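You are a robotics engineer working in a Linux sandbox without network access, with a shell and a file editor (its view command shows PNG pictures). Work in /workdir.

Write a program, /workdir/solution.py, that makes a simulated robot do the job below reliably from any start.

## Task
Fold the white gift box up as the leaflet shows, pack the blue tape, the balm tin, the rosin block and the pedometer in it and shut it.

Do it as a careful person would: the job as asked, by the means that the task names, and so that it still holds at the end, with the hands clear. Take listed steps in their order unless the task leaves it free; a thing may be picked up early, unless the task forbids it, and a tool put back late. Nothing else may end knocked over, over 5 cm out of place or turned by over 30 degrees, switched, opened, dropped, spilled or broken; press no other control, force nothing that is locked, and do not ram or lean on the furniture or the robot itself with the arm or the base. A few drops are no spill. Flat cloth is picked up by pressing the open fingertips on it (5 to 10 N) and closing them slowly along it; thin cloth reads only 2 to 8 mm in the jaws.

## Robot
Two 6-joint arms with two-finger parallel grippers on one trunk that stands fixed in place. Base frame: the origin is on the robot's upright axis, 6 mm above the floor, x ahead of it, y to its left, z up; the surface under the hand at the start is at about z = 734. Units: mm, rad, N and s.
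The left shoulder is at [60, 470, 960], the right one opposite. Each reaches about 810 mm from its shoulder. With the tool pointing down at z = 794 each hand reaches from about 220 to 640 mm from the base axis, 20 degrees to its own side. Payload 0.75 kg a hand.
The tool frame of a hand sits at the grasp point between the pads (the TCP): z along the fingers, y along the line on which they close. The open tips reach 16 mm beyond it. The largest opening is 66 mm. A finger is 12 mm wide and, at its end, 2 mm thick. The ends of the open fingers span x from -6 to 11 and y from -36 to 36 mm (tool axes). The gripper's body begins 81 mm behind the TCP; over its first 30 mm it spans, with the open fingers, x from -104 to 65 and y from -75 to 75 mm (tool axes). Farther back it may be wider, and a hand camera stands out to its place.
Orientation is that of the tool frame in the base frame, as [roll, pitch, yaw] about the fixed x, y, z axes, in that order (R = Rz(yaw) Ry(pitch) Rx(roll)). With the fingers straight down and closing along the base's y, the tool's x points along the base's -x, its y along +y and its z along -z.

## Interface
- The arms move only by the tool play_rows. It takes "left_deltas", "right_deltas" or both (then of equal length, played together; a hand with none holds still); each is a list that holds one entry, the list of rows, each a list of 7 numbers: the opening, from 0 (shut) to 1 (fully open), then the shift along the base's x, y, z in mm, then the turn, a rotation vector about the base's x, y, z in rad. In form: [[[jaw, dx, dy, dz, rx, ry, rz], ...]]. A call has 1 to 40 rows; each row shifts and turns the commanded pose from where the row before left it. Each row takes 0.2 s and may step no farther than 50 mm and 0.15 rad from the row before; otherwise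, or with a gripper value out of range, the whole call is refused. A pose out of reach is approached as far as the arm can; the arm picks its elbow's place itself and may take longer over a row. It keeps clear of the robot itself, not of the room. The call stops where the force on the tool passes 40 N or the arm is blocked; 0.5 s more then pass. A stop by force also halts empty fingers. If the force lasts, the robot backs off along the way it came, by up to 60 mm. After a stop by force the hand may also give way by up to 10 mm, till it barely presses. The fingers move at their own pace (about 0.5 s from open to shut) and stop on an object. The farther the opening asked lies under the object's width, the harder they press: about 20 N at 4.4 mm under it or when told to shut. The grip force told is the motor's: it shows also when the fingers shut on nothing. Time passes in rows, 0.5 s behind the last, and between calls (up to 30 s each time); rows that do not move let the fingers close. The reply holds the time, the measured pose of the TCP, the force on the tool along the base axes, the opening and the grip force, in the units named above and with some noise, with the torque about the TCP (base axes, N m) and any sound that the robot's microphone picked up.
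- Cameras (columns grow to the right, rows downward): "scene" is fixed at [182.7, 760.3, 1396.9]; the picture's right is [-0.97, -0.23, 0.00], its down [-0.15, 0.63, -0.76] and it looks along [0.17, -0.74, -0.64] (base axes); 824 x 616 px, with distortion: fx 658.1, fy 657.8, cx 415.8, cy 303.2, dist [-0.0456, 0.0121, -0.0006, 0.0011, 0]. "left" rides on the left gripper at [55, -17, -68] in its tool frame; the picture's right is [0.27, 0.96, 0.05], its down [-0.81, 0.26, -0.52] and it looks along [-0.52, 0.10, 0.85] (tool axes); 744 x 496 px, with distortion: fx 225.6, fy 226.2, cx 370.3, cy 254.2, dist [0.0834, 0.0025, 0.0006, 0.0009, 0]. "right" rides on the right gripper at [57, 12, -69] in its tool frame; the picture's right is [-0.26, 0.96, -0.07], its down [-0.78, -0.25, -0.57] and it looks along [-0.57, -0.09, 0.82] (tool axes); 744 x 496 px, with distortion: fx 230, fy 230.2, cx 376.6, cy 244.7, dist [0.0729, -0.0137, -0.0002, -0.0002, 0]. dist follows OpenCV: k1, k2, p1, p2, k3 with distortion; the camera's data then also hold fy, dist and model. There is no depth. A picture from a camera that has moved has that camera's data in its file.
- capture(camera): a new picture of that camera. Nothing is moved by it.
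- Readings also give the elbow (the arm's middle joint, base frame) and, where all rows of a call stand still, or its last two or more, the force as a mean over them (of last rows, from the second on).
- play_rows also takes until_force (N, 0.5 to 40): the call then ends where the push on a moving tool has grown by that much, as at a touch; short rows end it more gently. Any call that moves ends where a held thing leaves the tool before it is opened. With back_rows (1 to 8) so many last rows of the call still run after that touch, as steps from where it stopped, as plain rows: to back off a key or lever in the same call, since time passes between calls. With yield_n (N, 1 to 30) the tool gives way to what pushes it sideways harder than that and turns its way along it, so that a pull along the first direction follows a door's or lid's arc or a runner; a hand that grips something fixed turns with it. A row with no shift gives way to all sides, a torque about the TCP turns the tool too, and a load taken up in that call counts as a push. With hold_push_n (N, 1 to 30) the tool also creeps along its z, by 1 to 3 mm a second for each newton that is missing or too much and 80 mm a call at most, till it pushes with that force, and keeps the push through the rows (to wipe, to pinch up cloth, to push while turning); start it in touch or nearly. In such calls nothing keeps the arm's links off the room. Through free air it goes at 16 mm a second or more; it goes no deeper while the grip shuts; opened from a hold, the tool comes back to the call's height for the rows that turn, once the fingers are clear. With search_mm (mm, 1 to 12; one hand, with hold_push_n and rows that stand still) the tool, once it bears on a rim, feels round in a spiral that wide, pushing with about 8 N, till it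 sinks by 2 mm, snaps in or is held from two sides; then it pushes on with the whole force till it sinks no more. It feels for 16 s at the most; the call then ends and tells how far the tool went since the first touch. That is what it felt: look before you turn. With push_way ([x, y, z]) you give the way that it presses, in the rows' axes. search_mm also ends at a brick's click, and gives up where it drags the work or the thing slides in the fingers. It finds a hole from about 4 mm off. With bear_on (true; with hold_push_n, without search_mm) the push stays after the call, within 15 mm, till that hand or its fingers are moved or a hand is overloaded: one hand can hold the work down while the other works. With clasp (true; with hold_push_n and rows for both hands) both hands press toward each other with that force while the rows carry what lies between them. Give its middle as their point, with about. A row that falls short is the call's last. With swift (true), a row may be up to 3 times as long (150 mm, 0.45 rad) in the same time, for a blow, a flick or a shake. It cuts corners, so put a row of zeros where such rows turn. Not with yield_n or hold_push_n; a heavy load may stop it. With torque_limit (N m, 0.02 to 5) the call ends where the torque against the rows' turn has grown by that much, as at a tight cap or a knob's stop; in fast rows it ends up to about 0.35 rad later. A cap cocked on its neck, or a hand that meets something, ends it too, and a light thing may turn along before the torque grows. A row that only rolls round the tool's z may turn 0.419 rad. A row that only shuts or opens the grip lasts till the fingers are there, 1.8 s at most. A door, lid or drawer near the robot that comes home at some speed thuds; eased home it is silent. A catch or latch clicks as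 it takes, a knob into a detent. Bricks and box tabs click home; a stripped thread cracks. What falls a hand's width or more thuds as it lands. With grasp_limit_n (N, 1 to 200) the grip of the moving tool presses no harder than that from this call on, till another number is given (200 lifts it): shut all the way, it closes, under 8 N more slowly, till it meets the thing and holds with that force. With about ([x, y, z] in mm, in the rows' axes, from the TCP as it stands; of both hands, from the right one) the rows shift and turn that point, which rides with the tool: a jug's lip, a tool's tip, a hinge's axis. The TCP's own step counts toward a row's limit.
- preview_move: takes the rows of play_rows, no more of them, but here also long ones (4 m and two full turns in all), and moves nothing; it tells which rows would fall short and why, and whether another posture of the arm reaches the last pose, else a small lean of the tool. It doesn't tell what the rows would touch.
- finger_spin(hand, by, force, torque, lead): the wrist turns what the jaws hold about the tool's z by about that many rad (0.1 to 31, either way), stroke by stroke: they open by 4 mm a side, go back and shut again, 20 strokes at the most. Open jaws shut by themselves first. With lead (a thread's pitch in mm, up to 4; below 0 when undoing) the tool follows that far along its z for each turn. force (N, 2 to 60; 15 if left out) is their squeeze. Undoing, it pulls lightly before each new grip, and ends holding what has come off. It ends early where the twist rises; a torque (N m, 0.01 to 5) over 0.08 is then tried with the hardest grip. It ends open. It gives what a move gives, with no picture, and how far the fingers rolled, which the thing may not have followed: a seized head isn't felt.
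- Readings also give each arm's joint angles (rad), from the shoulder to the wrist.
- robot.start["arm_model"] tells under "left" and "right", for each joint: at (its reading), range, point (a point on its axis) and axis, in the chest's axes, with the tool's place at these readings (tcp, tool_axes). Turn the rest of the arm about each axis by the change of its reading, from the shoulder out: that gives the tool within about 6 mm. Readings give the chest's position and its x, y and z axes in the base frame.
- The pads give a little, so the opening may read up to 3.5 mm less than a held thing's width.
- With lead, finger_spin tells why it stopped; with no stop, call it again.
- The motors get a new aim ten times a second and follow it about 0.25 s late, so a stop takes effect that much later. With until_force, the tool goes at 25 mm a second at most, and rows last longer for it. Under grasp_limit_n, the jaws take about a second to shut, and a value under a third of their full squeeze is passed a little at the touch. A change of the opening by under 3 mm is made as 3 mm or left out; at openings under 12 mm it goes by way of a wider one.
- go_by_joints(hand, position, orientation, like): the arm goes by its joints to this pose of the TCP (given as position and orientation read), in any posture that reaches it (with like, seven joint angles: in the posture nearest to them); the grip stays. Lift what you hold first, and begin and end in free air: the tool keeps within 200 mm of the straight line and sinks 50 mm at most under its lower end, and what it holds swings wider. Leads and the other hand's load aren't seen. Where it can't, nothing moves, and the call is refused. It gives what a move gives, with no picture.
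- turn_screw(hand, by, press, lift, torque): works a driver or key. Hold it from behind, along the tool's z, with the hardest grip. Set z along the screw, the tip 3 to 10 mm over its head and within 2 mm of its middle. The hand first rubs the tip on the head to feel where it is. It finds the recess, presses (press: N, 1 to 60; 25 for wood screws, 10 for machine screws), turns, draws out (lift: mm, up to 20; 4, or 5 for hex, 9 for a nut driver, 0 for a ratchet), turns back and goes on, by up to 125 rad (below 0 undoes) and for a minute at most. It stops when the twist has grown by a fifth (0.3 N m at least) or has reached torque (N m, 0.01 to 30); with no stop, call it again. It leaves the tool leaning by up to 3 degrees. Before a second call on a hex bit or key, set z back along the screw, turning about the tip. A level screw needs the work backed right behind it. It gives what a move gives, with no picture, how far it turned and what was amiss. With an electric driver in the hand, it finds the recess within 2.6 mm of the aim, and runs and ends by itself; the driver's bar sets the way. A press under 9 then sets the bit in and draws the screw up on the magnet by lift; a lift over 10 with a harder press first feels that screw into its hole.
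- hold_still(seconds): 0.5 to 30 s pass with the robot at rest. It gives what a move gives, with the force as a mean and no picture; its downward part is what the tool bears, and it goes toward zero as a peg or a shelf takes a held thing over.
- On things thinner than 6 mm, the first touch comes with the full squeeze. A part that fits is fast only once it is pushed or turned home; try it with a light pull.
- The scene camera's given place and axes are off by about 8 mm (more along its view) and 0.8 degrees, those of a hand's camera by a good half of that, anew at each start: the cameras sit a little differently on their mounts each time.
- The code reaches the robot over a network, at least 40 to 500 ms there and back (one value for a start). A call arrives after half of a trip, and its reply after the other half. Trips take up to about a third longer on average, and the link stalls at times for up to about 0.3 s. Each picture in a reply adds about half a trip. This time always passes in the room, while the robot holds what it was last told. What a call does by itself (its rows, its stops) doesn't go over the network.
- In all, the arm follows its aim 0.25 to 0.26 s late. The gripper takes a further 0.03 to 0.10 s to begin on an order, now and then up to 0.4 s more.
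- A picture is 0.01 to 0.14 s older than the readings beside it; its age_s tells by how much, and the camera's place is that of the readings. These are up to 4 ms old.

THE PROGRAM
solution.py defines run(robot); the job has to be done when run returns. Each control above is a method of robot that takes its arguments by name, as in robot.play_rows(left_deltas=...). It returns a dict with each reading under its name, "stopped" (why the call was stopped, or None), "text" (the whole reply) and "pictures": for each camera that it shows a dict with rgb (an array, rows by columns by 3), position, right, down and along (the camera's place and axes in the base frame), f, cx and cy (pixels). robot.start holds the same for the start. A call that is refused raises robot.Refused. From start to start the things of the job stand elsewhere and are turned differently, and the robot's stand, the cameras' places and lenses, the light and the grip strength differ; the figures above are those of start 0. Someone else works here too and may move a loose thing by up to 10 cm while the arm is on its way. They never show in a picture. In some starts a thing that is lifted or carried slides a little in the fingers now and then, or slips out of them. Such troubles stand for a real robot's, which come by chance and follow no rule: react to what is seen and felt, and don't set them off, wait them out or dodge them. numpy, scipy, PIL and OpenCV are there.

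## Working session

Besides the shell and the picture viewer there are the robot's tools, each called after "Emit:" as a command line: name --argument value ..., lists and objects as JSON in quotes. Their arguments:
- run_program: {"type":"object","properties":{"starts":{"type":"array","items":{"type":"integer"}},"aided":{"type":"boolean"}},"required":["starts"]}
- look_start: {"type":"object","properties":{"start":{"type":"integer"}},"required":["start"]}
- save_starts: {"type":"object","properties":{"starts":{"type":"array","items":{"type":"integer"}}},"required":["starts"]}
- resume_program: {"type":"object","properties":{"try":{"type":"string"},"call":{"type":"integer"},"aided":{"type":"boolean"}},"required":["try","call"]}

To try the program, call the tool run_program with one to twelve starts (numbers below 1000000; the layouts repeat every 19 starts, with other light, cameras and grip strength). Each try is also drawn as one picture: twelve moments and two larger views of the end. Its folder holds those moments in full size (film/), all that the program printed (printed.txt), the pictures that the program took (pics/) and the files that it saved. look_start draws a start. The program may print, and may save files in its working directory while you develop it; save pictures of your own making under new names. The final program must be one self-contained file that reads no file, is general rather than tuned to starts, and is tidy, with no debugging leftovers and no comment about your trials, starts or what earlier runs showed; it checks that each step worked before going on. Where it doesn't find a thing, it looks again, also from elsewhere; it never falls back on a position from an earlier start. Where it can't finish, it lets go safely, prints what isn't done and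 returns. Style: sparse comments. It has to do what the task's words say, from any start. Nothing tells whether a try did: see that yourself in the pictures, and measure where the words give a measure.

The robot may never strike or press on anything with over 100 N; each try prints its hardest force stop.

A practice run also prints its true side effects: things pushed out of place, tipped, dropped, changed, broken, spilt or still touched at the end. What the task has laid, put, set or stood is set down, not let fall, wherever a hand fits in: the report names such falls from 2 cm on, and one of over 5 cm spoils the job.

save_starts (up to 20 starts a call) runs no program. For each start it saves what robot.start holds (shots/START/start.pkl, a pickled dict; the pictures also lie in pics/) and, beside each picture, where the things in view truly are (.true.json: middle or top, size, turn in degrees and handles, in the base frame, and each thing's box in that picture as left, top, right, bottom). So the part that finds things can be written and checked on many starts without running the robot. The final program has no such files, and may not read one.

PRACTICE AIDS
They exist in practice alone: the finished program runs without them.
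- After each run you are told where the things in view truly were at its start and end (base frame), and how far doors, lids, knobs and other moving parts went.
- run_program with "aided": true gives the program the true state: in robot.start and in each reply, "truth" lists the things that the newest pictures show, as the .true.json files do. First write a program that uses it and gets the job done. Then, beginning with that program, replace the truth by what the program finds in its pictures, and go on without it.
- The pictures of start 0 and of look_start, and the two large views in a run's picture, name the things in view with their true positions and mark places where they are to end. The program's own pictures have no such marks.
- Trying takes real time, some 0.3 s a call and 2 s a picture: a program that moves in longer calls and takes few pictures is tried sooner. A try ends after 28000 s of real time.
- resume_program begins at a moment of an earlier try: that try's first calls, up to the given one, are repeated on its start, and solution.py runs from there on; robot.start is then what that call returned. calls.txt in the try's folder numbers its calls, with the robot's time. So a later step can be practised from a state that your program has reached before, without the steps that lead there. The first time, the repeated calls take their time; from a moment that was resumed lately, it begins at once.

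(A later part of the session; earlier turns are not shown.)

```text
truly, at the start (base frame, mm): white gift box middle [406.0, 88.0, 743.0], turned 27.0 degrees; blue tape middle [366.0, -247.0, 756.0], turned -18.0 degrees; white gift box inside top [406.0, 89.0, 745.0], turned 27.0 degrees; balm tin middle [431.0, -277.0, 756.0], turned 97.0 degrees; rosin block middle [359.0, -170.0, 756.0], turned 177.0 degrees; pedometer middle [447.0, -179.0, 755.0], turned 75.0 degrees; gift goods tray middle [404.0, -224.0, 747.0], turned 1.0 degrees; white gift box left side middle [312.0, 40.0, 743.0], turned to 0.0 degrees (shut 90.0, open 0.0); white gift box left back ear middle [263.0, 139.0, 743.0], turned to 0.0 degrees (shut 90.0, open 0.0); white gift box back wall middle [357.0, 187.0, 743.0], turned to -0.0 degrees (shut 90.0, open 0.0); white gift box left front ear middle [363.0, -60.0, 743.0], turned to -0.0 degrees (shut 90.0, open 0.0); white gift box front wall middle [456.0, -11.0, 743.0], turned to -0.0 degrees (shut 90.0, open 0.0); white gift box wall top middle [469.0, -36.0, 743.0], turned to -0.0 degrees (shut 90.0, open 0.0); white gift box inner wall middle [481.0, -60.0, 743.0], turned to 0.0 degrees (shut 90.0, open 0.0); white gift box right side middle [501.0, 135.0, 743.0], turned to 0.0 degrees (shut 90.0, open 0.0); white gift box right back ear middle [451.0, 234.0, 743.0], turned to 0.0 degrees (shut 90.0, open 0.0)
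truly, at the end (base frame, mm): white gift box middle [358.0, 71.0, 743.0], turned 8.0 degrees; blue tape middle [366.0, -247.0, 756.0], turned -18.0 degrees; white gift box inside top [357.0, 72.0, 745.0], turned 8.0 degrees; balm tin middle [431.0, -277.0, 756.0], turned 97.0 degrees; rosin block middle [359.0, -170.0, 756.0], turned 177.0 degrees; pedometer middle [447.0, -179.0, 755.0], turned 75.0 degrees; white gift box lid flap middle [323.0, 311.0, 912.0], turned to -4.3 degrees (shut 90.0, open 0.0); white gift box right lid wing middle [411.0, 245.0, 850.0], turned to 88.3 degrees (shut 90.0, open 0.0); white gift box lid middle [332.0, 246.0, 836.0], turned to 11.5 degrees (shut 90.0, open 0.0); white gift box inner wall middle [372.0, -31.0, 793.0], turned to 57.1 degrees (shut 90.0, open 0.0); white gift box left lid wing middle [238.0, 234.0, 838.0], turned to 1.1 degrees (shut 90.0, open 0.0); white gift box left front ear middle [317.0, -23.0, 768.0], turned to 83.5 degrees (shut 90.0, open 0.0); white gift box wall top middle [375.0, -51.0, 778.0], turned to 51.6 degrees (shut 90.0, open 0.0); white gift box left side middle [276.0, 59.0, 767.0], turned to 87.6 degrees (shut 90.0, open 0.0); white gift box front wall middle [373.0, -33.0, 759.0], turned to 40.1 degrees (shut 90.0, open 0.0); white gift box right back ear middle [404.0, 163.0, 771.0], turned to 86.4 degrees (shut 90.0, open 0.0)
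truly, parts that move: white gift box left side turns from 90 (shut) to 0 (open) degrees: 0 at the start, 0 to 147 on the way, 87.6 at the end; white gift box left back ear turns from 90 (shut) to 0 (open) degrees: 0 at the start, -29.1 to 149.7 on the way, 87.7 at the end; white gift box back wall turns from 90 (shut) to 0 (open) degrees: -0 at the start, -2.1 to 43.3 on the way, 38.4 at the end; white gift box left front ear turns from 90 (shut) to 0 (open) degrees: -0 at the start, -29.2 to 138.7 on the way, 83.5 at the end; white gift box front wall turns from 90 (shut) to 0 (open) degrees: -0 at the start, -0 to 90.4 on the way, 40.1 at the end; white gift box wall top turns from 90 (shut) to 0 (open) degrees: -0 at the start, -0.1 to 97.4 on the way, 51.6 at the end; white gift box inner wall turns from 90 (shut) to 0 (open) degrees: 0 at the start, 0 to 110.4 on the way, 57.1 at the end; white gift box right side turns from 90 (shut) to 0 (open) degrees: 0 at the start, 0 to 144.2 on the way, 80.2 at the end
ch !#2051 the box has moved! pinch !#2072 the box has moved! [406,77,-15 c2.2] pinch !#2093 the box has moved! pinch !#2114 the box has moved! pinch !#2134 the box has moved! pinch !#2155 the box has moved! bend(80.9) !#2174 no room! pinch !#2192 the box has moved! pinch !#2213 the box has moved! pinch !#2234 the box has moved! pinch !#2255 the box has moved! [406,77,-15 c2.2] pinch !#2276 the box has moved! pinch !#2297 the box has moved! pinch !#2318 the box has moved! pinch !#2339 the box has moved! [406,77,-15 c2.2] pinch !#2360 the box has moved! pinch !#2381 the box has moved! pinch !#2402 the box has moved! pinch !#2423 the box has moved! [406,77,-15 c2.2] pinch !#2444 the box has moved! pinch !#2465 the box has moved! pinch !#2486 the box has moved! pinch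 !#2507 the box has moved! bend(81.8) !#2526 no room! FAIL #2542 fold_lid:1882>fold:1864 Failed('the left wing would not fold')

start 72: the program ran to its end; ended at 2149 s after 859 calls; force stops 0; side effects: none; picture: runs/079_start72/film.png
truly, at the start (base frame, mm): white gift box middle [439.0, 281.0, 734.0], turned -27.0 degrees; blue tape middle [409.0, -143.0, 746.0], turned 143.0 degrees; white gift box inside top [440.0, 283.0, 735.0], turned -27.0 degrees; balm tin middle [515.0, -146.0, 746.0], turned 24.0 degrees; rosin block middle [456.0, -60.0, 746.0], turned 109.0 degrees; pedometer middle [532.0, -62.0, 745.0], turned 20.0 degrees; white gift box front wall middle [389.0, 182.0, 734.0], turned to -0.0 degrees (shut 90.0, open 0.0); white gift box left side middle [345.0, 329.0, 734.0], turned to 0.0 degrees (shut 90.0, open 0.0); white gift box wall top middle [377.0, 158.0, 734.0], turned to -0.0 degrees (shut 90.0, open 0.0); white gift box right side middle [534.0, 234.0, 734.0], turned to 0.0 degrees (shut 90.0, open 0.0); white gift box left front ear middle [294.0, 229.0, 734.0], turned to -0.0 degrees (shut 90.0, open 0.0); white gift box back wall middle [489.0, 380.0, 734.0], turned to -0.0 degrees (shut 90.0, open 0.0); white gift box inner wall middle [365.0, 134.0, 734.0], turned to 0.0 degrees (shut 90.0, open 0.0); white gift box right front ear middle [483.0, 133.0, 734.0], turned to -0.0 degrees (shut 90.0, open 0.0); white gift box left back ear middle [395.0, 427.0, 734.0], turned to 0.0 degrees (shut 90.0, open 0.0); white gift box right back ear middle [583.0, 332.0, 734.0], turned to 0.0 degrees (shut 90.0, open 0.0)
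truly, at the end (base frame, mm): white gift box inside top [413.0, 154.0, 735.0], turned 19.0 degrees; white gift box back wall middle [385.0, 235.0, 758.0], turned to 89.6 degrees (shut 90.0, open 0.0); white gift box right back ear middle [437.0, 250.0, 758.0], turned to 89.6 degrees (shut 90.0, open 0.0); white gift box lid middle [412.0, 158.0, 779.0], turned to 92.7 degrees (shut 90.0, open 0.0); white gift box left lid wing middle [340.0, 130.0, 760.0], turned to 89.3 degrees (shut 90.0, open 0.0); white gift box left side middle [337.0, 126.0, 758.0], turned to 90.2 degrees (shut 90.0, open 0.0); white gift box right lid wing middle [486.0, 181.0, 760.0], turned to 87.8 degrees (shut 90.0, open 0.0); white gift box right side middle [491.0, 180.0, 758.0], turned to 89.4 degrees (shut 90.0, open 0.0); white gift box wall top middle [441.0, 74.0, 783.0], turned to 79.8 degrees (shut 90.0, open 0.0); white gift box inner wall middle [440.0, 78.0, 760.0], turned to 99.2 degrees (shut 90.0, open 0.0); white gift box lid flap middle [439.0, 81.0, 756.0], turned to 87.5 degrees (shut 90.0, open 0.0); white gift box front wall middle [442.0, 71.0, 758.0], turned to 89.5 degrees (shut 90.0, open 0.0); white gift box right front ear middle [491.0, 91.0, 758.0], turned to 89.6 degrees (shut 90.0, open 0.0); gift goods tray middle [474.0, -95.0, 737.0], turned -13.0 degrees
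truly, parts that move: white gift box front wall turns from 90 (shut) to 0 (open) degrees: -0 at the start, -0 to 90.5 on the way, 89.5 at the end; white gift box left side turns from 90 (shut) to 0 (open) degrees: 0 at the start, 0 to 148 on the way, 90.2 at the end; white gift box wall top turns from 90 (shut) to 0 (open) degrees: -0 at the start, -0.1 to 97.3 on the way, 79.8 at the end; white gift box right side turns from 90 (shut) to 0 (open) degrees: 0 at the start, 0 to 146.7 on the way, 89.4 at the end; white gift box left front ear turns from 90 (shut) to 0 (open) degrees: -0 at the start, -34.1 to 146.5 on the way, 89.6 at the end; white gift box back wall turns from 90 (shut) to 0 (open) degrees: -0 at the start, -1.6 to 90.6 on the way, 89.6 at the end; white gift box inner wall turns from 90 (shut) to 0 (open) degrees: 0 at the start, 0 to 107.7 on the way, 99.2 at the end; white gift box right front ear turns from 90 (shut) to 0 (open) degrees: -0 at the start, -27.9 to 147.1 on the way, 89.6 at the end
[362,120,11 c49.6] [382,80,11 c2.8] pinch holds(25.6) holds holds holds start start fold fold fold [396,84,1 c0.5] holds fold strai strai start roll [430,45,3 c3.4] pinch fold fold [430,31,9 c2.3] raise(2.3) [390,45,23 c1.1] pinch bend bend bend [406,27,30 c0.8] pinch trans trans trans trans [412,155,21 c0.3] pinch pinch pinch closi DONE

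start 74: the program ran to its end; ended at 1815 s after 735 calls; force stops 0; side effects: none; picture: runs/079_start74/film.png
truly, at the start (base frame, mm): white gift box middle [425.0, 159.0, 741.0], turned 5.0 degrees; blue tape middle [558.0, -292.0, 754.0], turned 94.0 degrees; white gift box inside top [425.0, 161.0, 743.0], turned 5.0 degrees; balm tin middle [476.0, -267.0, 754.0], turned -91.0 degrees; rosin block middle [479.0, -189.0, 754.0], turned -147.0 degrees; pedometer middle [555.0, -200.0, 753.0], turned -94.0 degrees; white gift box left side middle [320.0, 150.0, 741.0], turned to 0.0 degrees (shut 90.0, open 0.0); white gift box left front ear middle [329.0, 38.0, 741.0], turned to -0.0 degrees (shut 90.0, open 0.0); white gift box front wall middle [434.0, 48.0, 741.0], turned to -0.0 degrees (shut 90.0, open 0.0); white gift box wall top middle [437.0, 21.0, 741.0], turned to -0.0 degrees (shut 90.0, open 0.0); gift goods tray middle [511.0, -230.0, 745.0], turned -4.0 degrees; white gift box left back ear middle [311.0, 260.0, 741.0], turned to 0.0 degrees (shut 90.0, open 0.0); white gift box inner wall middle [439.0, -6.0, 741.0], turned to 0.0 degrees (shut 90.0, open 0.0); white gift box back wall middle [416.0, 269.0, 741.0], turned to -0.0 degrees (shut 90.0, open 0.0); white gift box right side middle [531.0, 167.0, 741.0], turned to 0.0 degrees (shut 90.0, open 0.0); white gift box right front ear middle [540.0, 55.0, 741.0], turned to -0.0 degrees (shut 90.0, open 0.0)
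truly, at the end (base frame, mm): white gift box inside top [416.0, 20.0, 743.0], turned 20.0 degrees; white gift box back wall middle [386.0, 101.0, 765.0], turned to 87.5 degrees (shut 90.0, open 0.0); white gift box right back ear middle [439.0, 116.0, 765.0], turned to 89.6 degrees (shut 90.0, open 0.0); gift goods tray middle [511.0, -230.0, 745.0], turned -4.0 degrees; white gift box wall top middle [445.0, -60.0, 790.0], turned to 79.5 degrees (shut 90.0, open 0.0); white gift box lid middle [414.0, 25.0, 786.0], turned to 94.8 degrees (shut 90.0, open 0.0); white gift box front wall middle [446.0, -63.0, 765.0], turned to 89.5 degrees (shut 90.0, open 0.0); white gift box inner wall middle [444.0, -56.0, 767.0], turned to 99.5 degrees (shut 90.0, open 0.0); white gift box lid flap middle [442.0, -52.0, 763.0], turned to 84.9 degrees (shut 90.0, open 0.0); white gift box right lid wing middle [487.0, 50.0, 767.0], turned to 88.6 degrees (shut 90.0, open 0.0); white gift box left side middle [340.0, -10.0, 765.0], turned to 89.6 degrees (shut 90.0, open 0.0); white gift box right side middle [493.0, 47.0, 765.0], turned to 89.6 degrees (shut 90.0, open 0.0); white gift box left lid wing middle [342.0, -4.0, 767.0], turned to 88.4 degrees (shut 90.0, open 0.0); white gift box right front ear middle [494.0, -42.0, 765.0], turned to 89.6 degrees (shut 90.0, open 0.0)
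truly, parts that move: white gift box left side turns from 90 (shut) to 0 (open) degrees: 0 at the start, 0 to 146.5 on the way, 89.6 at the end; white gift box left front ear turns from 90 (shut) to 0 (open) degrees: -0 at the start, -27.9 to 145.2 on the way, 89.6 at the end; white gift box front wall turns from 90 (shut) to 0 (open) degrees: -0 at the start, -0 to 90.5 on the way, 89.5 at the end; white gift box wall top turns from 90 (shut) to 0 (open) degrees: -0 at the start, -0.1 to 97.5 on the way, 79.5 at the end; white gift box left back ear turns from 90 (shut) to 0 (open) degrees: 0 at the start, -27.9 to 146.3 on the way, 89.4 at the end; white gift box inner wall turns from 90 (shut) to 0 (open) degrees: 0 at the start, 0 to 106.8 on the way, 99.5 at the end; white gift box back wall turns from 90 (shut) to 0 (open) degrees: -0 at the start, -2.1 to 90.5 on the way, 87.5 at the end; white gift box right side turns from 90 (shut) to 0 (open) degrees: 0 at the start, 0 to 142 on the way, 89.6 at the end
[382,80,11 c2.6] [382,80,11 c2.6] holds start start fold fold fold fold strai strai [380,85,10 c0.4] holds start roll [430,25,3 c3.4] pinch fold fold [428,15,7 c2.2] raise(2.3) [390,45,23 c0.8] pinch bend bend bend trans trans trans trans [409,23,20 c0.9] pinch closi DONE

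start 75: the program ran to its end; ended at 2089 s after 792 calls; force stops 0; side effects: none; picture: runs/079_start75/film.png
truly, at the start (base frame, mm): white gift box middle [476.0, 126.0, 736.0], turned -3.0 degrees; blue tape middle [496.0, -283.0, 748.0], turned -49.0 degrees; white gift box inside top [476.0, 128.0, 737.0], turned -3.0 degrees; balm tin middle [439.0, -265.0, 748.0], turned -167.0 degrees; rosin block middle [499.0, -139.0, 748.0], turned -109.0 degrees; pedometer middle [578.0, -207.0, 747.0], turned -117.0 degrees; white gift box left side middle [370.0, 132.0, 736.0], turned to 0.0 degrees (shut 90.0, open 0.0); white gift box left front ear middle [364.0, 20.0, 736.0], turned to -0.0 degrees (shut 90.0, open 0.0); white gift box front wall middle [470.0, 16.0, 736.0], turned to -0.0 degrees (shut 90.0, open 0.0); white gift box left back ear middle [376.0, 242.0, 736.0], turned to 0.0 degrees (shut 90.0, open 0.0); white gift box wall top middle [468.0, -12.0, 736.0], turned to -0.0 degrees (shut 90.0, open 0.0); white gift box inner wall middle [467.0, -39.0, 736.0], turned to 0.0 degrees (shut 90.0, open 0.0); gift goods tray middle [509.0, -223.0, 739.0], turned -27.0 degrees; white gift box back wall middle [482.0, 237.0, 736.0], turned to -0.0 degrees (shut 90.0, open 0.0); white gift box right side middle [581.0, 121.0, 736.0], turned to 0.0 degrees (shut 90.0, open 0.0); white gift box right front ear middle [575.0, 8.0, 736.0], turned to -0.0 degrees (shut 90.0, open 0.0)
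truly, at the end (base frame, mm): white gift box inside top [416.0, 0.0, 737.0], turned 15.0 degrees; white gift box wall top middle [437.0, -83.0, 785.0], turned to 79.0 degrees (shut 90.0, open 0.0); gift goods tray middle [511.0, -223.0, 739.0], turned -27.0 degrees; white gift box back wall middle [394.0, 83.0, 760.0], turned to 88.1 degrees (shut 90.0, open 0.0); white gift box front wall middle [438.0, -86.0, 760.0], turned to 89.5 degrees (shut 90.0, open 0.0); white gift box right back ear middle [448.0, 93.0, 760.0], turned to 89.5 degrees (shut 90.0, open 0.0); white gift box inner wall middle [436.0, -79.0, 762.0], turned to 100.0 degrees (shut 90.0, open 0.0); white gift box lid flap middle [435.0, -75.0, 758.0], turned to 85.7 degrees (shut 90.0, open 0.0); white gift box right front ear middle [488.0, -69.0, 760.0], turned to 89.6 degrees (shut 90.0, open 0.0); white gift box left side middle [337.0, -22.0, 760.0], turned to 89.6 degrees (shut 90.0, open 0.0); white gift box left lid wing middle [340.0, -17.0, 762.0], turned to 88.5 degrees (shut 90.0, open 0.0); white gift box lid middle [414.0, 5.0, 781.0], turned to 94.2 degrees (shut 90.0, open 0.0); white gift box right lid wing middle [490.0, 22.0, 762.0], turned to 88.6 degrees (shut 90.0, open 0.0); white gift box right side middle [495.0, 19.0, 760.0], turned to 89.6 degrees (shut 90.0, open 0.0)
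truly, parts that move: white gift box left side turns from 90 (shut) to 0 (open) degrees: 0 at the start, 0 to 146.6 on the way, 89.6 at the end; white gift box left front ear turns from 90 (shut) to 0 (open) degrees: -0 at the start, -27.9 to 146.8 on the way, 89.6 at the end; white gift box front wall turns from 90 (shut) to 0 (open) degrees: -0 at the start, -0 to 90.5 on the way, 89.5 at the end; white gift box left back ear turns from 90 (shut) to 0 (open) degrees: 0 at the start, -27.9 to 147.8 on the way, 89.4 at the end; white gift box wall top turns from 90 (shut) to 0 (open) degrees: -0 at the start, -0.1 to 97 on the way, 79 at the end; white gift box inner wall turns from 90 (shut) to 0 (open) degrees: 0 at the start, 0 to 109.2 on the way, 100 at the end; white gift box back wall turns from 90 (shut) to 0 (open) degrees: -0 at the start, -2.1 to 90.5 on the way, 88.1 at the end; white gift box right side turns from 90 (shut) to 0 (open) degrees: 0 at the start, 0 to 145.1 on the way, 89.6 at the end
[382,100,8 c3.5] [382,80,11 c2.8] holds start start [412,121,7 c0.8] holds fold fold fold [377,113,7 c0.8] holds fold strai strai start roll [430,35,9 c3.2] pinch fold fold [428,23,12 c2.1] raise(2.2) [390,45,23 c0.9] pinch bend [386,6,22 c0.8] pinch bend bend trans trans !#666 the balm tin has slipped! trans trans trans [414,-2,13 c0.8] pinch closi DONE
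```

```bash
cd /workdir && wc -l src/*.py && ls runs | tail -14 && grep -n -i -E "stop|click|roll|moved|Stopped" runs/079_start71/log.txt | head -60
```

```text
  102 src/00_head.py
  265 src/10_arm.py
  123 src/20_view.py
  114 src/30_box.py
   74 src/40_survey.py
   98 src/42_table.py
   63 src/43_goods.py
  123 src/44_track.py
  177 src/45_room.py
  204 src/50_eyes.py
  372 src/60_folds.py
  274 src/70_job.py
   14 src/80_run.py
 2003 total
077_start46
078_start46
079_start57
079_start60
079_start62
079_start63
079_start64
079_start66
079_start67
079_start70
079_start71
079_start72
079_start74
079_start75
201:#375 ===== roll_front cost 0.73 | r j1 0.14 room 39 [-90,12] | l j4 0.41 room 73 [(0,60),0,(20,-50)] | apart 21
211:#385    [ stopped in row 4 (left hand): the force on the tool passed its limit at 40 N (the readings are from after the stop); the commanded pose is now the mea ]
214:#387 >> !#387 a move was cut short (stopped in row 4 (left hand): the force on the tool p!
228:#410 >> !#410 the box has moved!
237:#428 >> !#428 the box has moved!
246:#446 >> !#446 the box has moved!
255:#464 >> !#464 the box has moved!
267:#498 >> !#498 the box has moved!
276:#516 >> !#516 the box has moved!
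285:#534 >> !#534 the box has moved!
294:#552 >> !#552 the box has moved!
310:#577 >> !#577 the box has moved!
321:#601 >> !#601 the box has moved!
330:#619 >> !#619 the box has moved!
339:#637 >> !#637 the box has moved!
348:#655 >> !#655 the box has moved!
375:#706 >> !#706 the box has moved!
384:#724 >> !#724 the box has moved!
393:#742 >> !#742 the box has moved!
402:#760 >> !#760 the box has moved!
428:#810 >> !#810 the box has moved!
437:#828 >> !#828 the box has moved!
446:#846 >> !#846 the box has moved!
455:#864 >> !#864 the box has moved!
490:#918 >> !#918 the box has moved!
499:#939 >> !#939 the box has moved!
508:#960 >> !#960 the box has moved!
517:#981 >> !#981 the box has moved!
529:#1018 >> !#1018 the box has moved!
538:#1039 >> !#1039 the box has moved!
547:#1060 >> !#1060 the box has moved!
556:#1081 >> !#1081 the box has moved!
588:#1140 >> !#1140 the box has moved!
597:#1161 >> !#1161 the box has moved!
606:#1182 >> !#1182 the box has moved!
615:#1203 >> !#1203 the box has moved!
626:#1224 >> !#1224 the box has moved!
635:#1245 >> !#1245 the box has moved!
644:#1266 >> !#1266 the box has moved!
653:#1287 >> !#1287 the box has moved!
664:#1308 >> !#1308 the box has moved!
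673:#1329 >> !#1329 the box has moved!
682:#1350 >> !#1350 the box has moved!
691:#1371 >> !#1371 the box has moved!
702:#1392 >> !#1392 the box has moved!
711:#1413 >> !#1413 the box has moved!
720:#1434 >> !#1434 the box has moved!
729:#1455 >> !#1455 the box has moved!
744:#1492 >> !#1492 the box has moved!
753:#1513 >> !#1513 the box has moved!
762:#1534 >> !#1534 the box has moved!
771:#1555 >> !#1555 the box has moved!
782:#1576 >> !#1576 the box has moved!
791:#1597 >> !#1597 the box has moved!
800:#1618 >> !#1618 the box has moved!
809:#1639 >> !#1639 the box has moved!
820:#1660 >> !#1660 the box has moved!
829:#1681 >> !#1681 the box has moved!
838:#1702 >> !#1702 the box has moved!
847:#1723 >> !#1723 the box has moved!
```

```bash
cd /workdir && cat src/60_folds.py
```

```text
# ---------------------------------------------------------------- folding

WALL = 48.1


def edge(r, angle):
    """Where the outer face of a folded panel is at r from its crease, as x and z of the crease's frame."""
    return (rot(Y * rad(angle)) @ (-r, 0, -CARD / 2))[::2]


def pad(C, x, z, jaw, out, spin, tilt, along=0):
    """The outer finger's tip at a point of a crease's frame, leaning out and tilted along the crease."""
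    p = vec(x, along, z)
    return C @ turn(p, Y, -out) @ turn(p, X, -tilt) @ tool(p + X * jaw / 2, spin), abs(jaw)


def onward(start, angles):
    return [start] + [angle for angle in angles if angle > start + 4]


def sign(name):
    return 1 if "right" in name else -1


class Folder(Observer):
    """The strokes that fold the card. Each gives options for the working hand and for the one that holds the box.

    A crease springs back to about 0.6 of the angle it was bent to, so panels are bent far past their place."""

    attempt = 0

    def holds(self, arm, spots, goals=(), **later):
        def path(spot, spin, lean):
            stops = [standing(arm, apply(T, (*spot, CARD / 2)), spin, lean) for T in (self.box.place, *goals)]
            return [above(stops[0], 60), *stops]

        card = np.vstack([self.box.balls(), self.box.folded(**later).balls()])
        return options(arm, path, spots, SPINS, LEANS, cost=lambda spot, spin, lean: (spin / 900) ** 2,
                       avoid=card[card[:, 2] > self.ground + 25], upright=0.5)

    def hover(self, option):
        other = self.other(option.arm)
        if not other.busy and clearance(option.balls, self.body(other)) < 35:
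            self.park(other)
        self.goto(option.arm, *option.path()[0])
        option.arm.busy = True

    def hold(self, option, force):
        arm = option.arm
        self.hover(option)
        if not self.other(arm).busy:
            self.glance(self.other(arm))
        stop = option.path()[1]
        self.near(arm, stop[0], 10)
        self.work(arm, stop, (*stop, -Z * force))

    def stroke(self, option, holder=None):
        arm = option.arm
        if holder:
            self.hold(holder, 19)
        self.hover(option)
        self.glance(arm)
        self.perform(option)
        if self.other(arm).busy:
            self.leave(self.other(arm))

    def perform(self, option, path=None):
        """Play an option's path. Where that fails, the hand goes back the way it came."""
        arm, path = option.arm, path or option.path()
        try:
            self.near(arm, path[1][0], 8)
            for acts, part in groupby(path[1:], callable):
                for act in part if acts else [partial(self.work, arm, *part, step=option.step)]:
                    act()
        except Failed:
            stops = [stop[:2] for stop in path if not callable(stop)]
            reached = np.argmin([np.dot(gap(arm.at, T), (1, 50)) + i / 2 for i, (T, _) in enumerate(stops)])
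            self.work(arm, *stops[:max(reached, 1)][::-1], step=6)
            raise
        self.release(arm)

    def drag(self, goal):
        """Slide the open card by pressing on it with both hands, or with one where the other does not reach."""
        spots = [(0, -160), (-40, -110), (40, -110)] if self.box.angles["front"] < 4 else [(0, -30), (0, 0)]
        try:
            pair = self.choose(self.holds(self.left, [(0, 160), (0, 220), (0, 280)], goals=[goal]),
                               self.holds(self.right, spots, goals=[goal]), limit=2)
        except Failed:
            pair = self.choose([o for arm in self.arms for o in self.holds(arm, [(0, -50), (0, -20)], goals=[goal])])
            self.park(self.other(pair[0].arm))
        paths, count = {}, int(max(gap(o.stops[1][0], o.stops[2][0])[0] for o in pair) / 5) + 2
        for option in pair:
            self.hold(option, 9)
            _, (A, _), (B, _) = option.path()
            way = unit(B[:3, 3] - A[:3, 3])
            B, force = shift(*way * 7) @ B, way * 4 - Z * 9
            paths[option.arm] = option.arm.line([(blend(A, B, t), 0, force) for t in np.linspace(0, 1, count)], 8)
        self.play(paths, False)
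        for arm in paths:
            self.work(arm, arm.target)
            self.leave(arm)
        self.box.place = goal

    def pinches(self, arm, grips, motion, jaw, **traits):
        """Options that pinch an upright edge and slide the thing it belongs to."""
        def path(grip, spin, lean):
            T = grip @ pose(rot(Y * rad(lean)) @ rot(Z * rad(spin)))
            return [above((T, jaw), 50), (T, jaw), partial(self.grip, arm, 0), (T, 0), (motion @ T, 0),
                    partial(self.grip, arm, jaw), above((motion @ T, jaw), 55)]

        return options(arm, path, grips, (0, 180), (0, -20, 20), step=6, **traits)

    def carry(self, goal):
        """Slide the box by its double front wall, or by its near side where that is out of reach."""
        def by(grip, cost):
            return [option for arm in self.arms[::-1] for option in self.pinches(
                arm, [self.box.place @ grip], goal @ inv(self.box.place), 36, cost=lambda *_: cost)]

        self.stroke(*self.choose(by(tool((0, -83, 28)), 0) + by(tool((-81.5, -20, 28), 90), 1)))
        self.box.place = goal

    def start_side(self, arm, name):
        """Pin a flat side and lift the rest of the blank by its far edge."""
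        other = "left side" if name == "right side" else "right side"
        flat = other == "right side"

        def path(spin, tilt):
            C = self.box.crease(name) @ pose(rot(Z * np.pi))
            x, z = edge(WALL, self.box.angles[other]) + (-163, CARD / 2)
            inward, start = C[:3, 0], deg(np.arctan2(z, -x))
            below = z if flat else 0.8 * z
            down = pad(C, x - 4, z - below - CARD / 2 * flat, OPEN, 6, spin, tilt)
            arc = [pad(C, *edge(np.hypot(x, z), start + t) - (0, below), 58, 6, spin, tilt)[0]
                   for t in (0, 1, 3, 6, 10, 15, 20, 26, 34, 41, 30, 20)]
            off = shift(*inward * -8) @ arc[-1], OPEN
            return [above(down, 60), down, (*down, -Z * 4 * flat),
                    partial(self.work, arm, (arc[0], 30, inward * 5 - Z * 3 * flat), step=30,
                            grasp_limit_n=5 + 3 * self.attempt),
                    partial(self.grip, arm, 30), *[(T, 30, inward * 5 + Z * 2) for T in arc[1:]],
                    partial(self.work, arm, off, grasp_limit_n=200), above(off, 40)]

        tilts = (0, -15, 15, -25, 25) if self.box.angles[other] > 8 else (0,)
        return options(arm, path, (90, -90), tilts, step=3, upright=2), self.holds(self.other(arm), [(sign(name) * 89, 0)])

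    def side_options(self, arm, name, path):
        spots = product((0, -20 * sign(name)), (-20 * sign(name), -40 * sign(name)))
        return options(arm, path, (90, -90), (0, -15, -30, -40), (0, -25), step=3), self.holds(self.other(arm), spots)

    def fold_side(self, arm, name):
        def path(*posture):
            C, start = self.box.crease(name), self.box.angles[name]

            def at(t, off=0):
                if t > 90:
                    return pad(C, *edge(WALL - 10, t), 50, 0, *posture)
                (x, z), out = edge(WALL, t), np.interp(t, (60, 90), (12, 0))
                below = min(z + 1 + 6 * np.sin(rad(posture[1])), 10)
                return pad(C, x + below * np.tan(rad(out)) - off, z - below, 50, out, *posture)

            fold = [(*at(t), C[:3, 0] * 6 * max(np.sin(rad(t)), t < 90) + Z * 3.6 * np.cos(rad(t)))
                    for t in onward(start, (25, 35, 45, 60, 75, 90, 105, 120, 135, 145, 152, 160))]
            return [above(at(start, 6), 60), at(start, 6), *fold, partial(self.dwell, 10),
                    *map(at, (140, 120, 100, 80, 70)), above(at(70), 45)]

        return self.side_options(arm, name, path)

    def straighten_side(self, arm, name):
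        def path(*posture):
            C = self.box.crease(name)
            start, end = (pad(C, edge(WALL, t)[0], 34, 40, 0, *posture) for t in (self.box.angles[name] - 15, 96))
            return [above(start, 40), start, (*end, C[:3, 0] * (3 + 2 * self.attempt)), partial(self.dwell, 5),
                    start, above(start, 40)]

        return self.side_options(arm, name, path)

    def fold_ear(self, arm, name):
        s, f = sign(name), -1 if "front" in name else 1

        def path(spin, tilt, early):
            def at(t):
                cos, sin = np.cos(rad(t)), np.sin(rad(t))
                p = s * (82.5 + 1.5 * cos - 48 * sin), f * (83 + 48 * cos + 7 * sin), 11
                lean = s * np.interp(t, (80, 145), (4, -15)), f * tilt * np.interp(t, (-10, 60), (early, 1))
                return self.box.place @ tool(p, spin, lean) @ shift(0, 18 * s * np.sign(spin), 0), 36

            fold = [at(t) for t in onward(self.box.angles[name] - 18, (-10, 0, *range(15, 136, 15), 145))]
            return [above(fold[0], 55), *fold, partial(self.dwell, 5), *map(at, (120, 95, 70, 60)), above(at(60), 60)]

        return (options(arm, path, (90, -90), (17, 25, 35), (0, 1), upright=0,
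                        cost=lambda spin, tilt, early: ((tilt - 25) / 30) ** 2),
                self.holds(self.other(arm), [(0, 0), (0, -f * 20), (0, -f * 40)]))

    def on_side(self, grip, spin, lean, tipped=0, jaw=0):
        """The fingers at a point of a side wall, with the box tipped over its front crease."""
        return self.box.place @ tool(apply(turn(crease("front")[:3, 3], X, tipped), grip), spin, (0, lean)), jaw

    def start_front(self, arm, name):
        """Pin the flat front wall, and tip the box up over that crease by one of its sides."""
        def path(grip, spin, lean):
            def at(part, jaw=0):
                return self.on_side(grip, spin, np.interp(part, (0, 1), lean), part * (45 + 5 * self.attempt), jaw)

            return [above(at(0, 30), 50), at(0, 30), partial(self.pinch, arm),
                    *[(*at(part), Z * 2) for part in (0.1, 0.25, 0.5, 0.75, 1)], partial(self.dwell, 3),
                    at(0.75), at(0.55), partial(self.leave, self.other(arm), 70),
                    at(0.25), at(0), partial(self.grip, arm, 30), above(at(0, 30), 50)]

        return (options(arm, path, [(82.5, 20, 25), (82.5, 50, 25)], (90, -90), product((20, 0), (-15, 0)), step=6,
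                        upright=0, cost=lambda grip, spin, lean: (35 - np.ptp(lean)) / 100),
                self.holds(self.other(arm), [(0, -103)]))

    def roll_front(self, arm, name):
        """Raise the front wall, bend it over between the fingers, and squeeze until its tabs click."""
        def path(*posture):
            C, start = self.box.crease("front"), self.box.angles["front"] - 8
            inward = C[:3, 0]

            def at(x, z, out, jaw):
                return pad(C, x, z, -jaw, out, *posture)

            def rock():
                clicks = self.clicks
                for out in (-5, 4, -5, 3, -6, 3, -6, 2, -7, 2, -8, 2, -8):
                    if self.clicks < clicks + 2:
                        self.work(arm, (*at(3.5, (inv(C) @ arm.at)[2, 3], out, 0), inward * -8 - Z * 4))

            if self.box.angles["top"] < 30:
                under = at(*edge(112, start), 45, 0)
                come = above(under, 60), under
                up = [at(*edge(88, t), 45, 0) for t in onward(start, (40, 55, 70, 90))]
                over = (15, 85, 42, 46, 2), (33, 72, 38, 58, 4), (39, 54, 27, 56, 5), (38, 38, 14, 50, 6), (33, 24, 6, 41, 6)
            else:
                up = [pad(C, *edge(38, t), OPEN, 38, *posture) for t in onward(start - 5, (40, 55, 70, 90))]
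                come = (up[0][0] @ shift(0, 0, -65), OPEN), up[0]
                over = (39, 56, 30, 46, 4), (38, 38, 14, 41, 6), (33, 24, 6, 36, 6)
            over += (28, 14, 0, 31, 4), (26, 6, -5, 31, 2)
            return [*come, *[(*stop, inward * 3) for stop in up], *[(*at(*stop), inward * 3 - Z * n) for *stop, n in over],
                    partial(self.grip, arm, 0), rock, at(3.5, 9, 0, 0),
                    partial(self.grip, arm, 30), (at(3.5, 77, 0, 0)[0], 30)]

        return (options(arm, path, (90, -90), (0, -12, 12, -24, 24), upright=1.4),
                self.holds(self.other(arm), [(0, 0), (0, 30), (0, 60)]))

    def raise_lid(self, arm, name):
        """Tip the box forward by a side so that the other hand gets under the lid, then hold it while the lid goes up."""
        def lift(out, *posture):
            C, top = self.box.crease("back"), 120 + 8 * self.attempt

            def at(t, r=228):
                lid = self.box.folded(back=min(t, 90), lid=max(t - 90, 0)).frame("lid")
                return pad(C, *apply(inv(C) @ lid, (0, 86.6 + r, -2.5))[::2], 0, out, *posture)

            return [above(at(3, 270), 60), at(3, 270), *map(at, np.linspace(3.5, top, 10)),
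                    partial(self.dwell, 10), *map(at, (105, 90, 75, 60, 45)), at(45, 275), above(at(45, 275), 60)]

        def tip(y, spin, lean, tipped=tuple, flat=tuple):
            def at(t, jaw=0):
                return self.on_side((-81.5, y, 14), spin, lean - t, t, jaw)

            other = self.other(arm)
            return [above(at(0, 30), 55), at(0, 30), partial(self.pinch, other), *map(at, (8, 16, 24 + 4 * self.attempt)),
                    tipped, at(12), (*at(0), -Z * 7), flat, at(0), partial(self.grip, other, 30), above(at(0, 30), 55)]

        return (options(self.other(arm), tip, (-20, 0), (90, -90), (-5, -15, -25), step=6, upright=0.5,
                        avoid=self.box.folded(back=90, lid=30).balls(["lid", "left wing", "flap"])),
                options(arm, lift, (35, 45), (90, -90), (0, -15, 15), step=8))

    def tip_and_lift(self, tip, lift):
        self.hover(lift)
        self.hover(tip)
        self.glance(tip.arm)
        stops = lift.path()
        self.perform(tip, tip.path(partial(self.move, lift.arm, *stops[1:3]), partial(self.perform, lift, stops[1:])))

    def bend(self, arm, name):
        """Pinch a wing or the flap and turn it about its crease, with the fingers slanted along the crease."""
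        flap = name == "flap"
        top = 121 if flap else 153 + 4 * self.attempt

        def path(spin, slant):
            back = self.box.angles["back"]

            def at(t, jaw=0, out=0):
                box = self.box.folded(back=np.interp(t, (0.6 * top, top), (back, 16)) if flap else back)
                T = pose(np.c_[-X, Z, Y], (-26, 0 if flap else -34 * sign(name), 0))
                T = T @ pose(rot(Y * rad(-slant)) @ rot(Z * rad(spin))) @ shift(0, 0, -out)
                return box.crease(name) @ turn(vec(0, 0, 0), Y, t) @ T, jaw

            start = self.box.angles[name]
            return [at(start, 36, 55), at(start, 36), partial(self.pinch, arm), *map(at, np.linspace(start, top, 11)),
                    partial(self.pinch, arm), partial(self.dwell, 7), *map(at, np.linspace(top, 0.62 * top, 4)),
                    partial(self.grip, arm, 20), at(0.62 * top, 20, 55)]

        slants = (90, 75, 105, 60, 120) if flap else [90 - sign(name) * s for s in (62, 57)]
        return (options(arm, path, (0, 180), slants, step=3, upright=0),
                self.holds(self.other(arm), [(0, 0), (0, -30)]))

    def pinch(self, arm):
        self.grip(arm, 0)
        if arm.width < 0.8:
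            raise Failed("the fingers shut on nothing")

    def on_lid(self, back, lid, r, spin, tilt, off=0):
        lean = np.interp(back + lid, (40, 90, 150, 180), (70, 50, 25, 10))
        off += CARD / 2 + 6 * abs(np.sin(rad(180 - back - lid - lean)))
        p = apply(Box(np.eye(4)).folded(back=back, lid=lid).frame("lid"), (0, 134.4 + r, -off))
        return self.box.place @ tool(p, spin, (tilt, lean)), 0

    def astride_lid(self, lid, spin, tilt, lean=35):
        """One finger on the lid, and the other behind the back wall, where it keeps the box from sliding."""
        p = (inv(self.box.place) @ self.on_lid(90, lid, 45, spin, tilt)[0])[:3, 3]
        jaw = (86 - p[1]) / np.cos(rad(35))
        return self.box.place @ tool(p, spin, (tilt, lean)) @ shift(0, jaw / 2 * np.cos(rad(spin)), 0), jaw

    def at_front(self, y, z, spin, tilt, lean):
        return self.box.place @ tool((0, y, z), spin, (tilt, -lean)), 0

    def on_flap(self, lid, flap, *posture):
        p = apply(Box(np.eye(4)).folded(back=90, lid=lid, flap=flap).frame("flap"), (0, 322.5, -CARD))
        return self.at_front(*p[1:], *posture)

    def closings(self):
        def lower(*posture):
            back, lid = self.box.angles["back"], self.box.angles["lid"]
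            way = [(back + 10, lid, 150), (60, 15, 130), (75, 20, 90), (85, 25, 50), (90, 35, 45), (90, 50, 45)]
            way = way * int(lid < 30) + [(90, 64, 45)]
            return [*[self.on_lid(back, lid, way[0][2], *posture, off) for off in (50, 25)],
                    *[(*self.on_lid(*stop, *posture), -Z * 4 * (stop[1] > 30)) for stop in way],
                    *[(*self.astride_lid(64, *posture, lean), -Z * 4) for lean in (14, 24, 35)]]

        def tuck(*posture):
            wait = self.at_front(-99, 42, *posture)
            return [above(wait, 40), wait, self.at_front(-89.5, 42, *posture), self.at_front(-108, 42, *posture),
                    self.at_front(-108, 116, *posture), self.on_flap(64, 35, *posture), self.on_flap(79, 104, *posture)]

        def tilted(spin, tilt, lean=48):
            return (tilt / 60) ** 2 + abs(lean - 48) / 25

        return (options(self.left, lower, (0, 180), (0, -15, 15, -30), cost=tilted, upright=0),
                options(self.right, tuck, (0, 180), (0, -15, 15, -30), (40, 48, 56), cost=tilted, upright=0))

    def close_lid(self, lower, tuck):
        """The left hand pushes the lid down while the right one stops the box, then tucks the flap in."""
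        def press(lid, *force):
            return *self.astride_lid(lid, *lower.path.args), -vec(0, *force)

        def push(lid, flap):
            return *self.on_flap(lid, flap, *tuck.path.args), vec(0, 6, -1) * (flap > 80)

        left, right = self.arms
        self.hover(tuck)
        self.glance(right)
        stops = tuck.path()
        self.near(right, stops[1][0])
        self.work(right, stops[2])
        self.hover(lower)
        self.work(left, *lower.path()[1:], step=5)
        tips = apply(inv(self.box.place) @ left.at, np.outer((-0.5, 0.5), Y * left.width))
        _, y, z = tips[tips[:, 1].argmin()] - (0, 86.6, WALL)
        lid = deg(np.arctan2(-y, z)) + 2
        self.work(right, *stops[3:5], push(lid, 30), step=8)
        self.work(right, *[push(lid, flap) for flap in (55, 73, 92, 114)])
        for lid in np.linspace(lid, 79, 4)[1:]:
            self.play({left: left.line([press(lid, 3, 4)], 1), right: right.line([push(lid, 114)], 3)}, False)
        self.work(right, self.at_front(-100, 72, *tuck.path.args))
        self.work(left, press(90, 0, 13))
        self.dwell(15)
        self.leave(right, 40)
        self.leave(left, 80)
```

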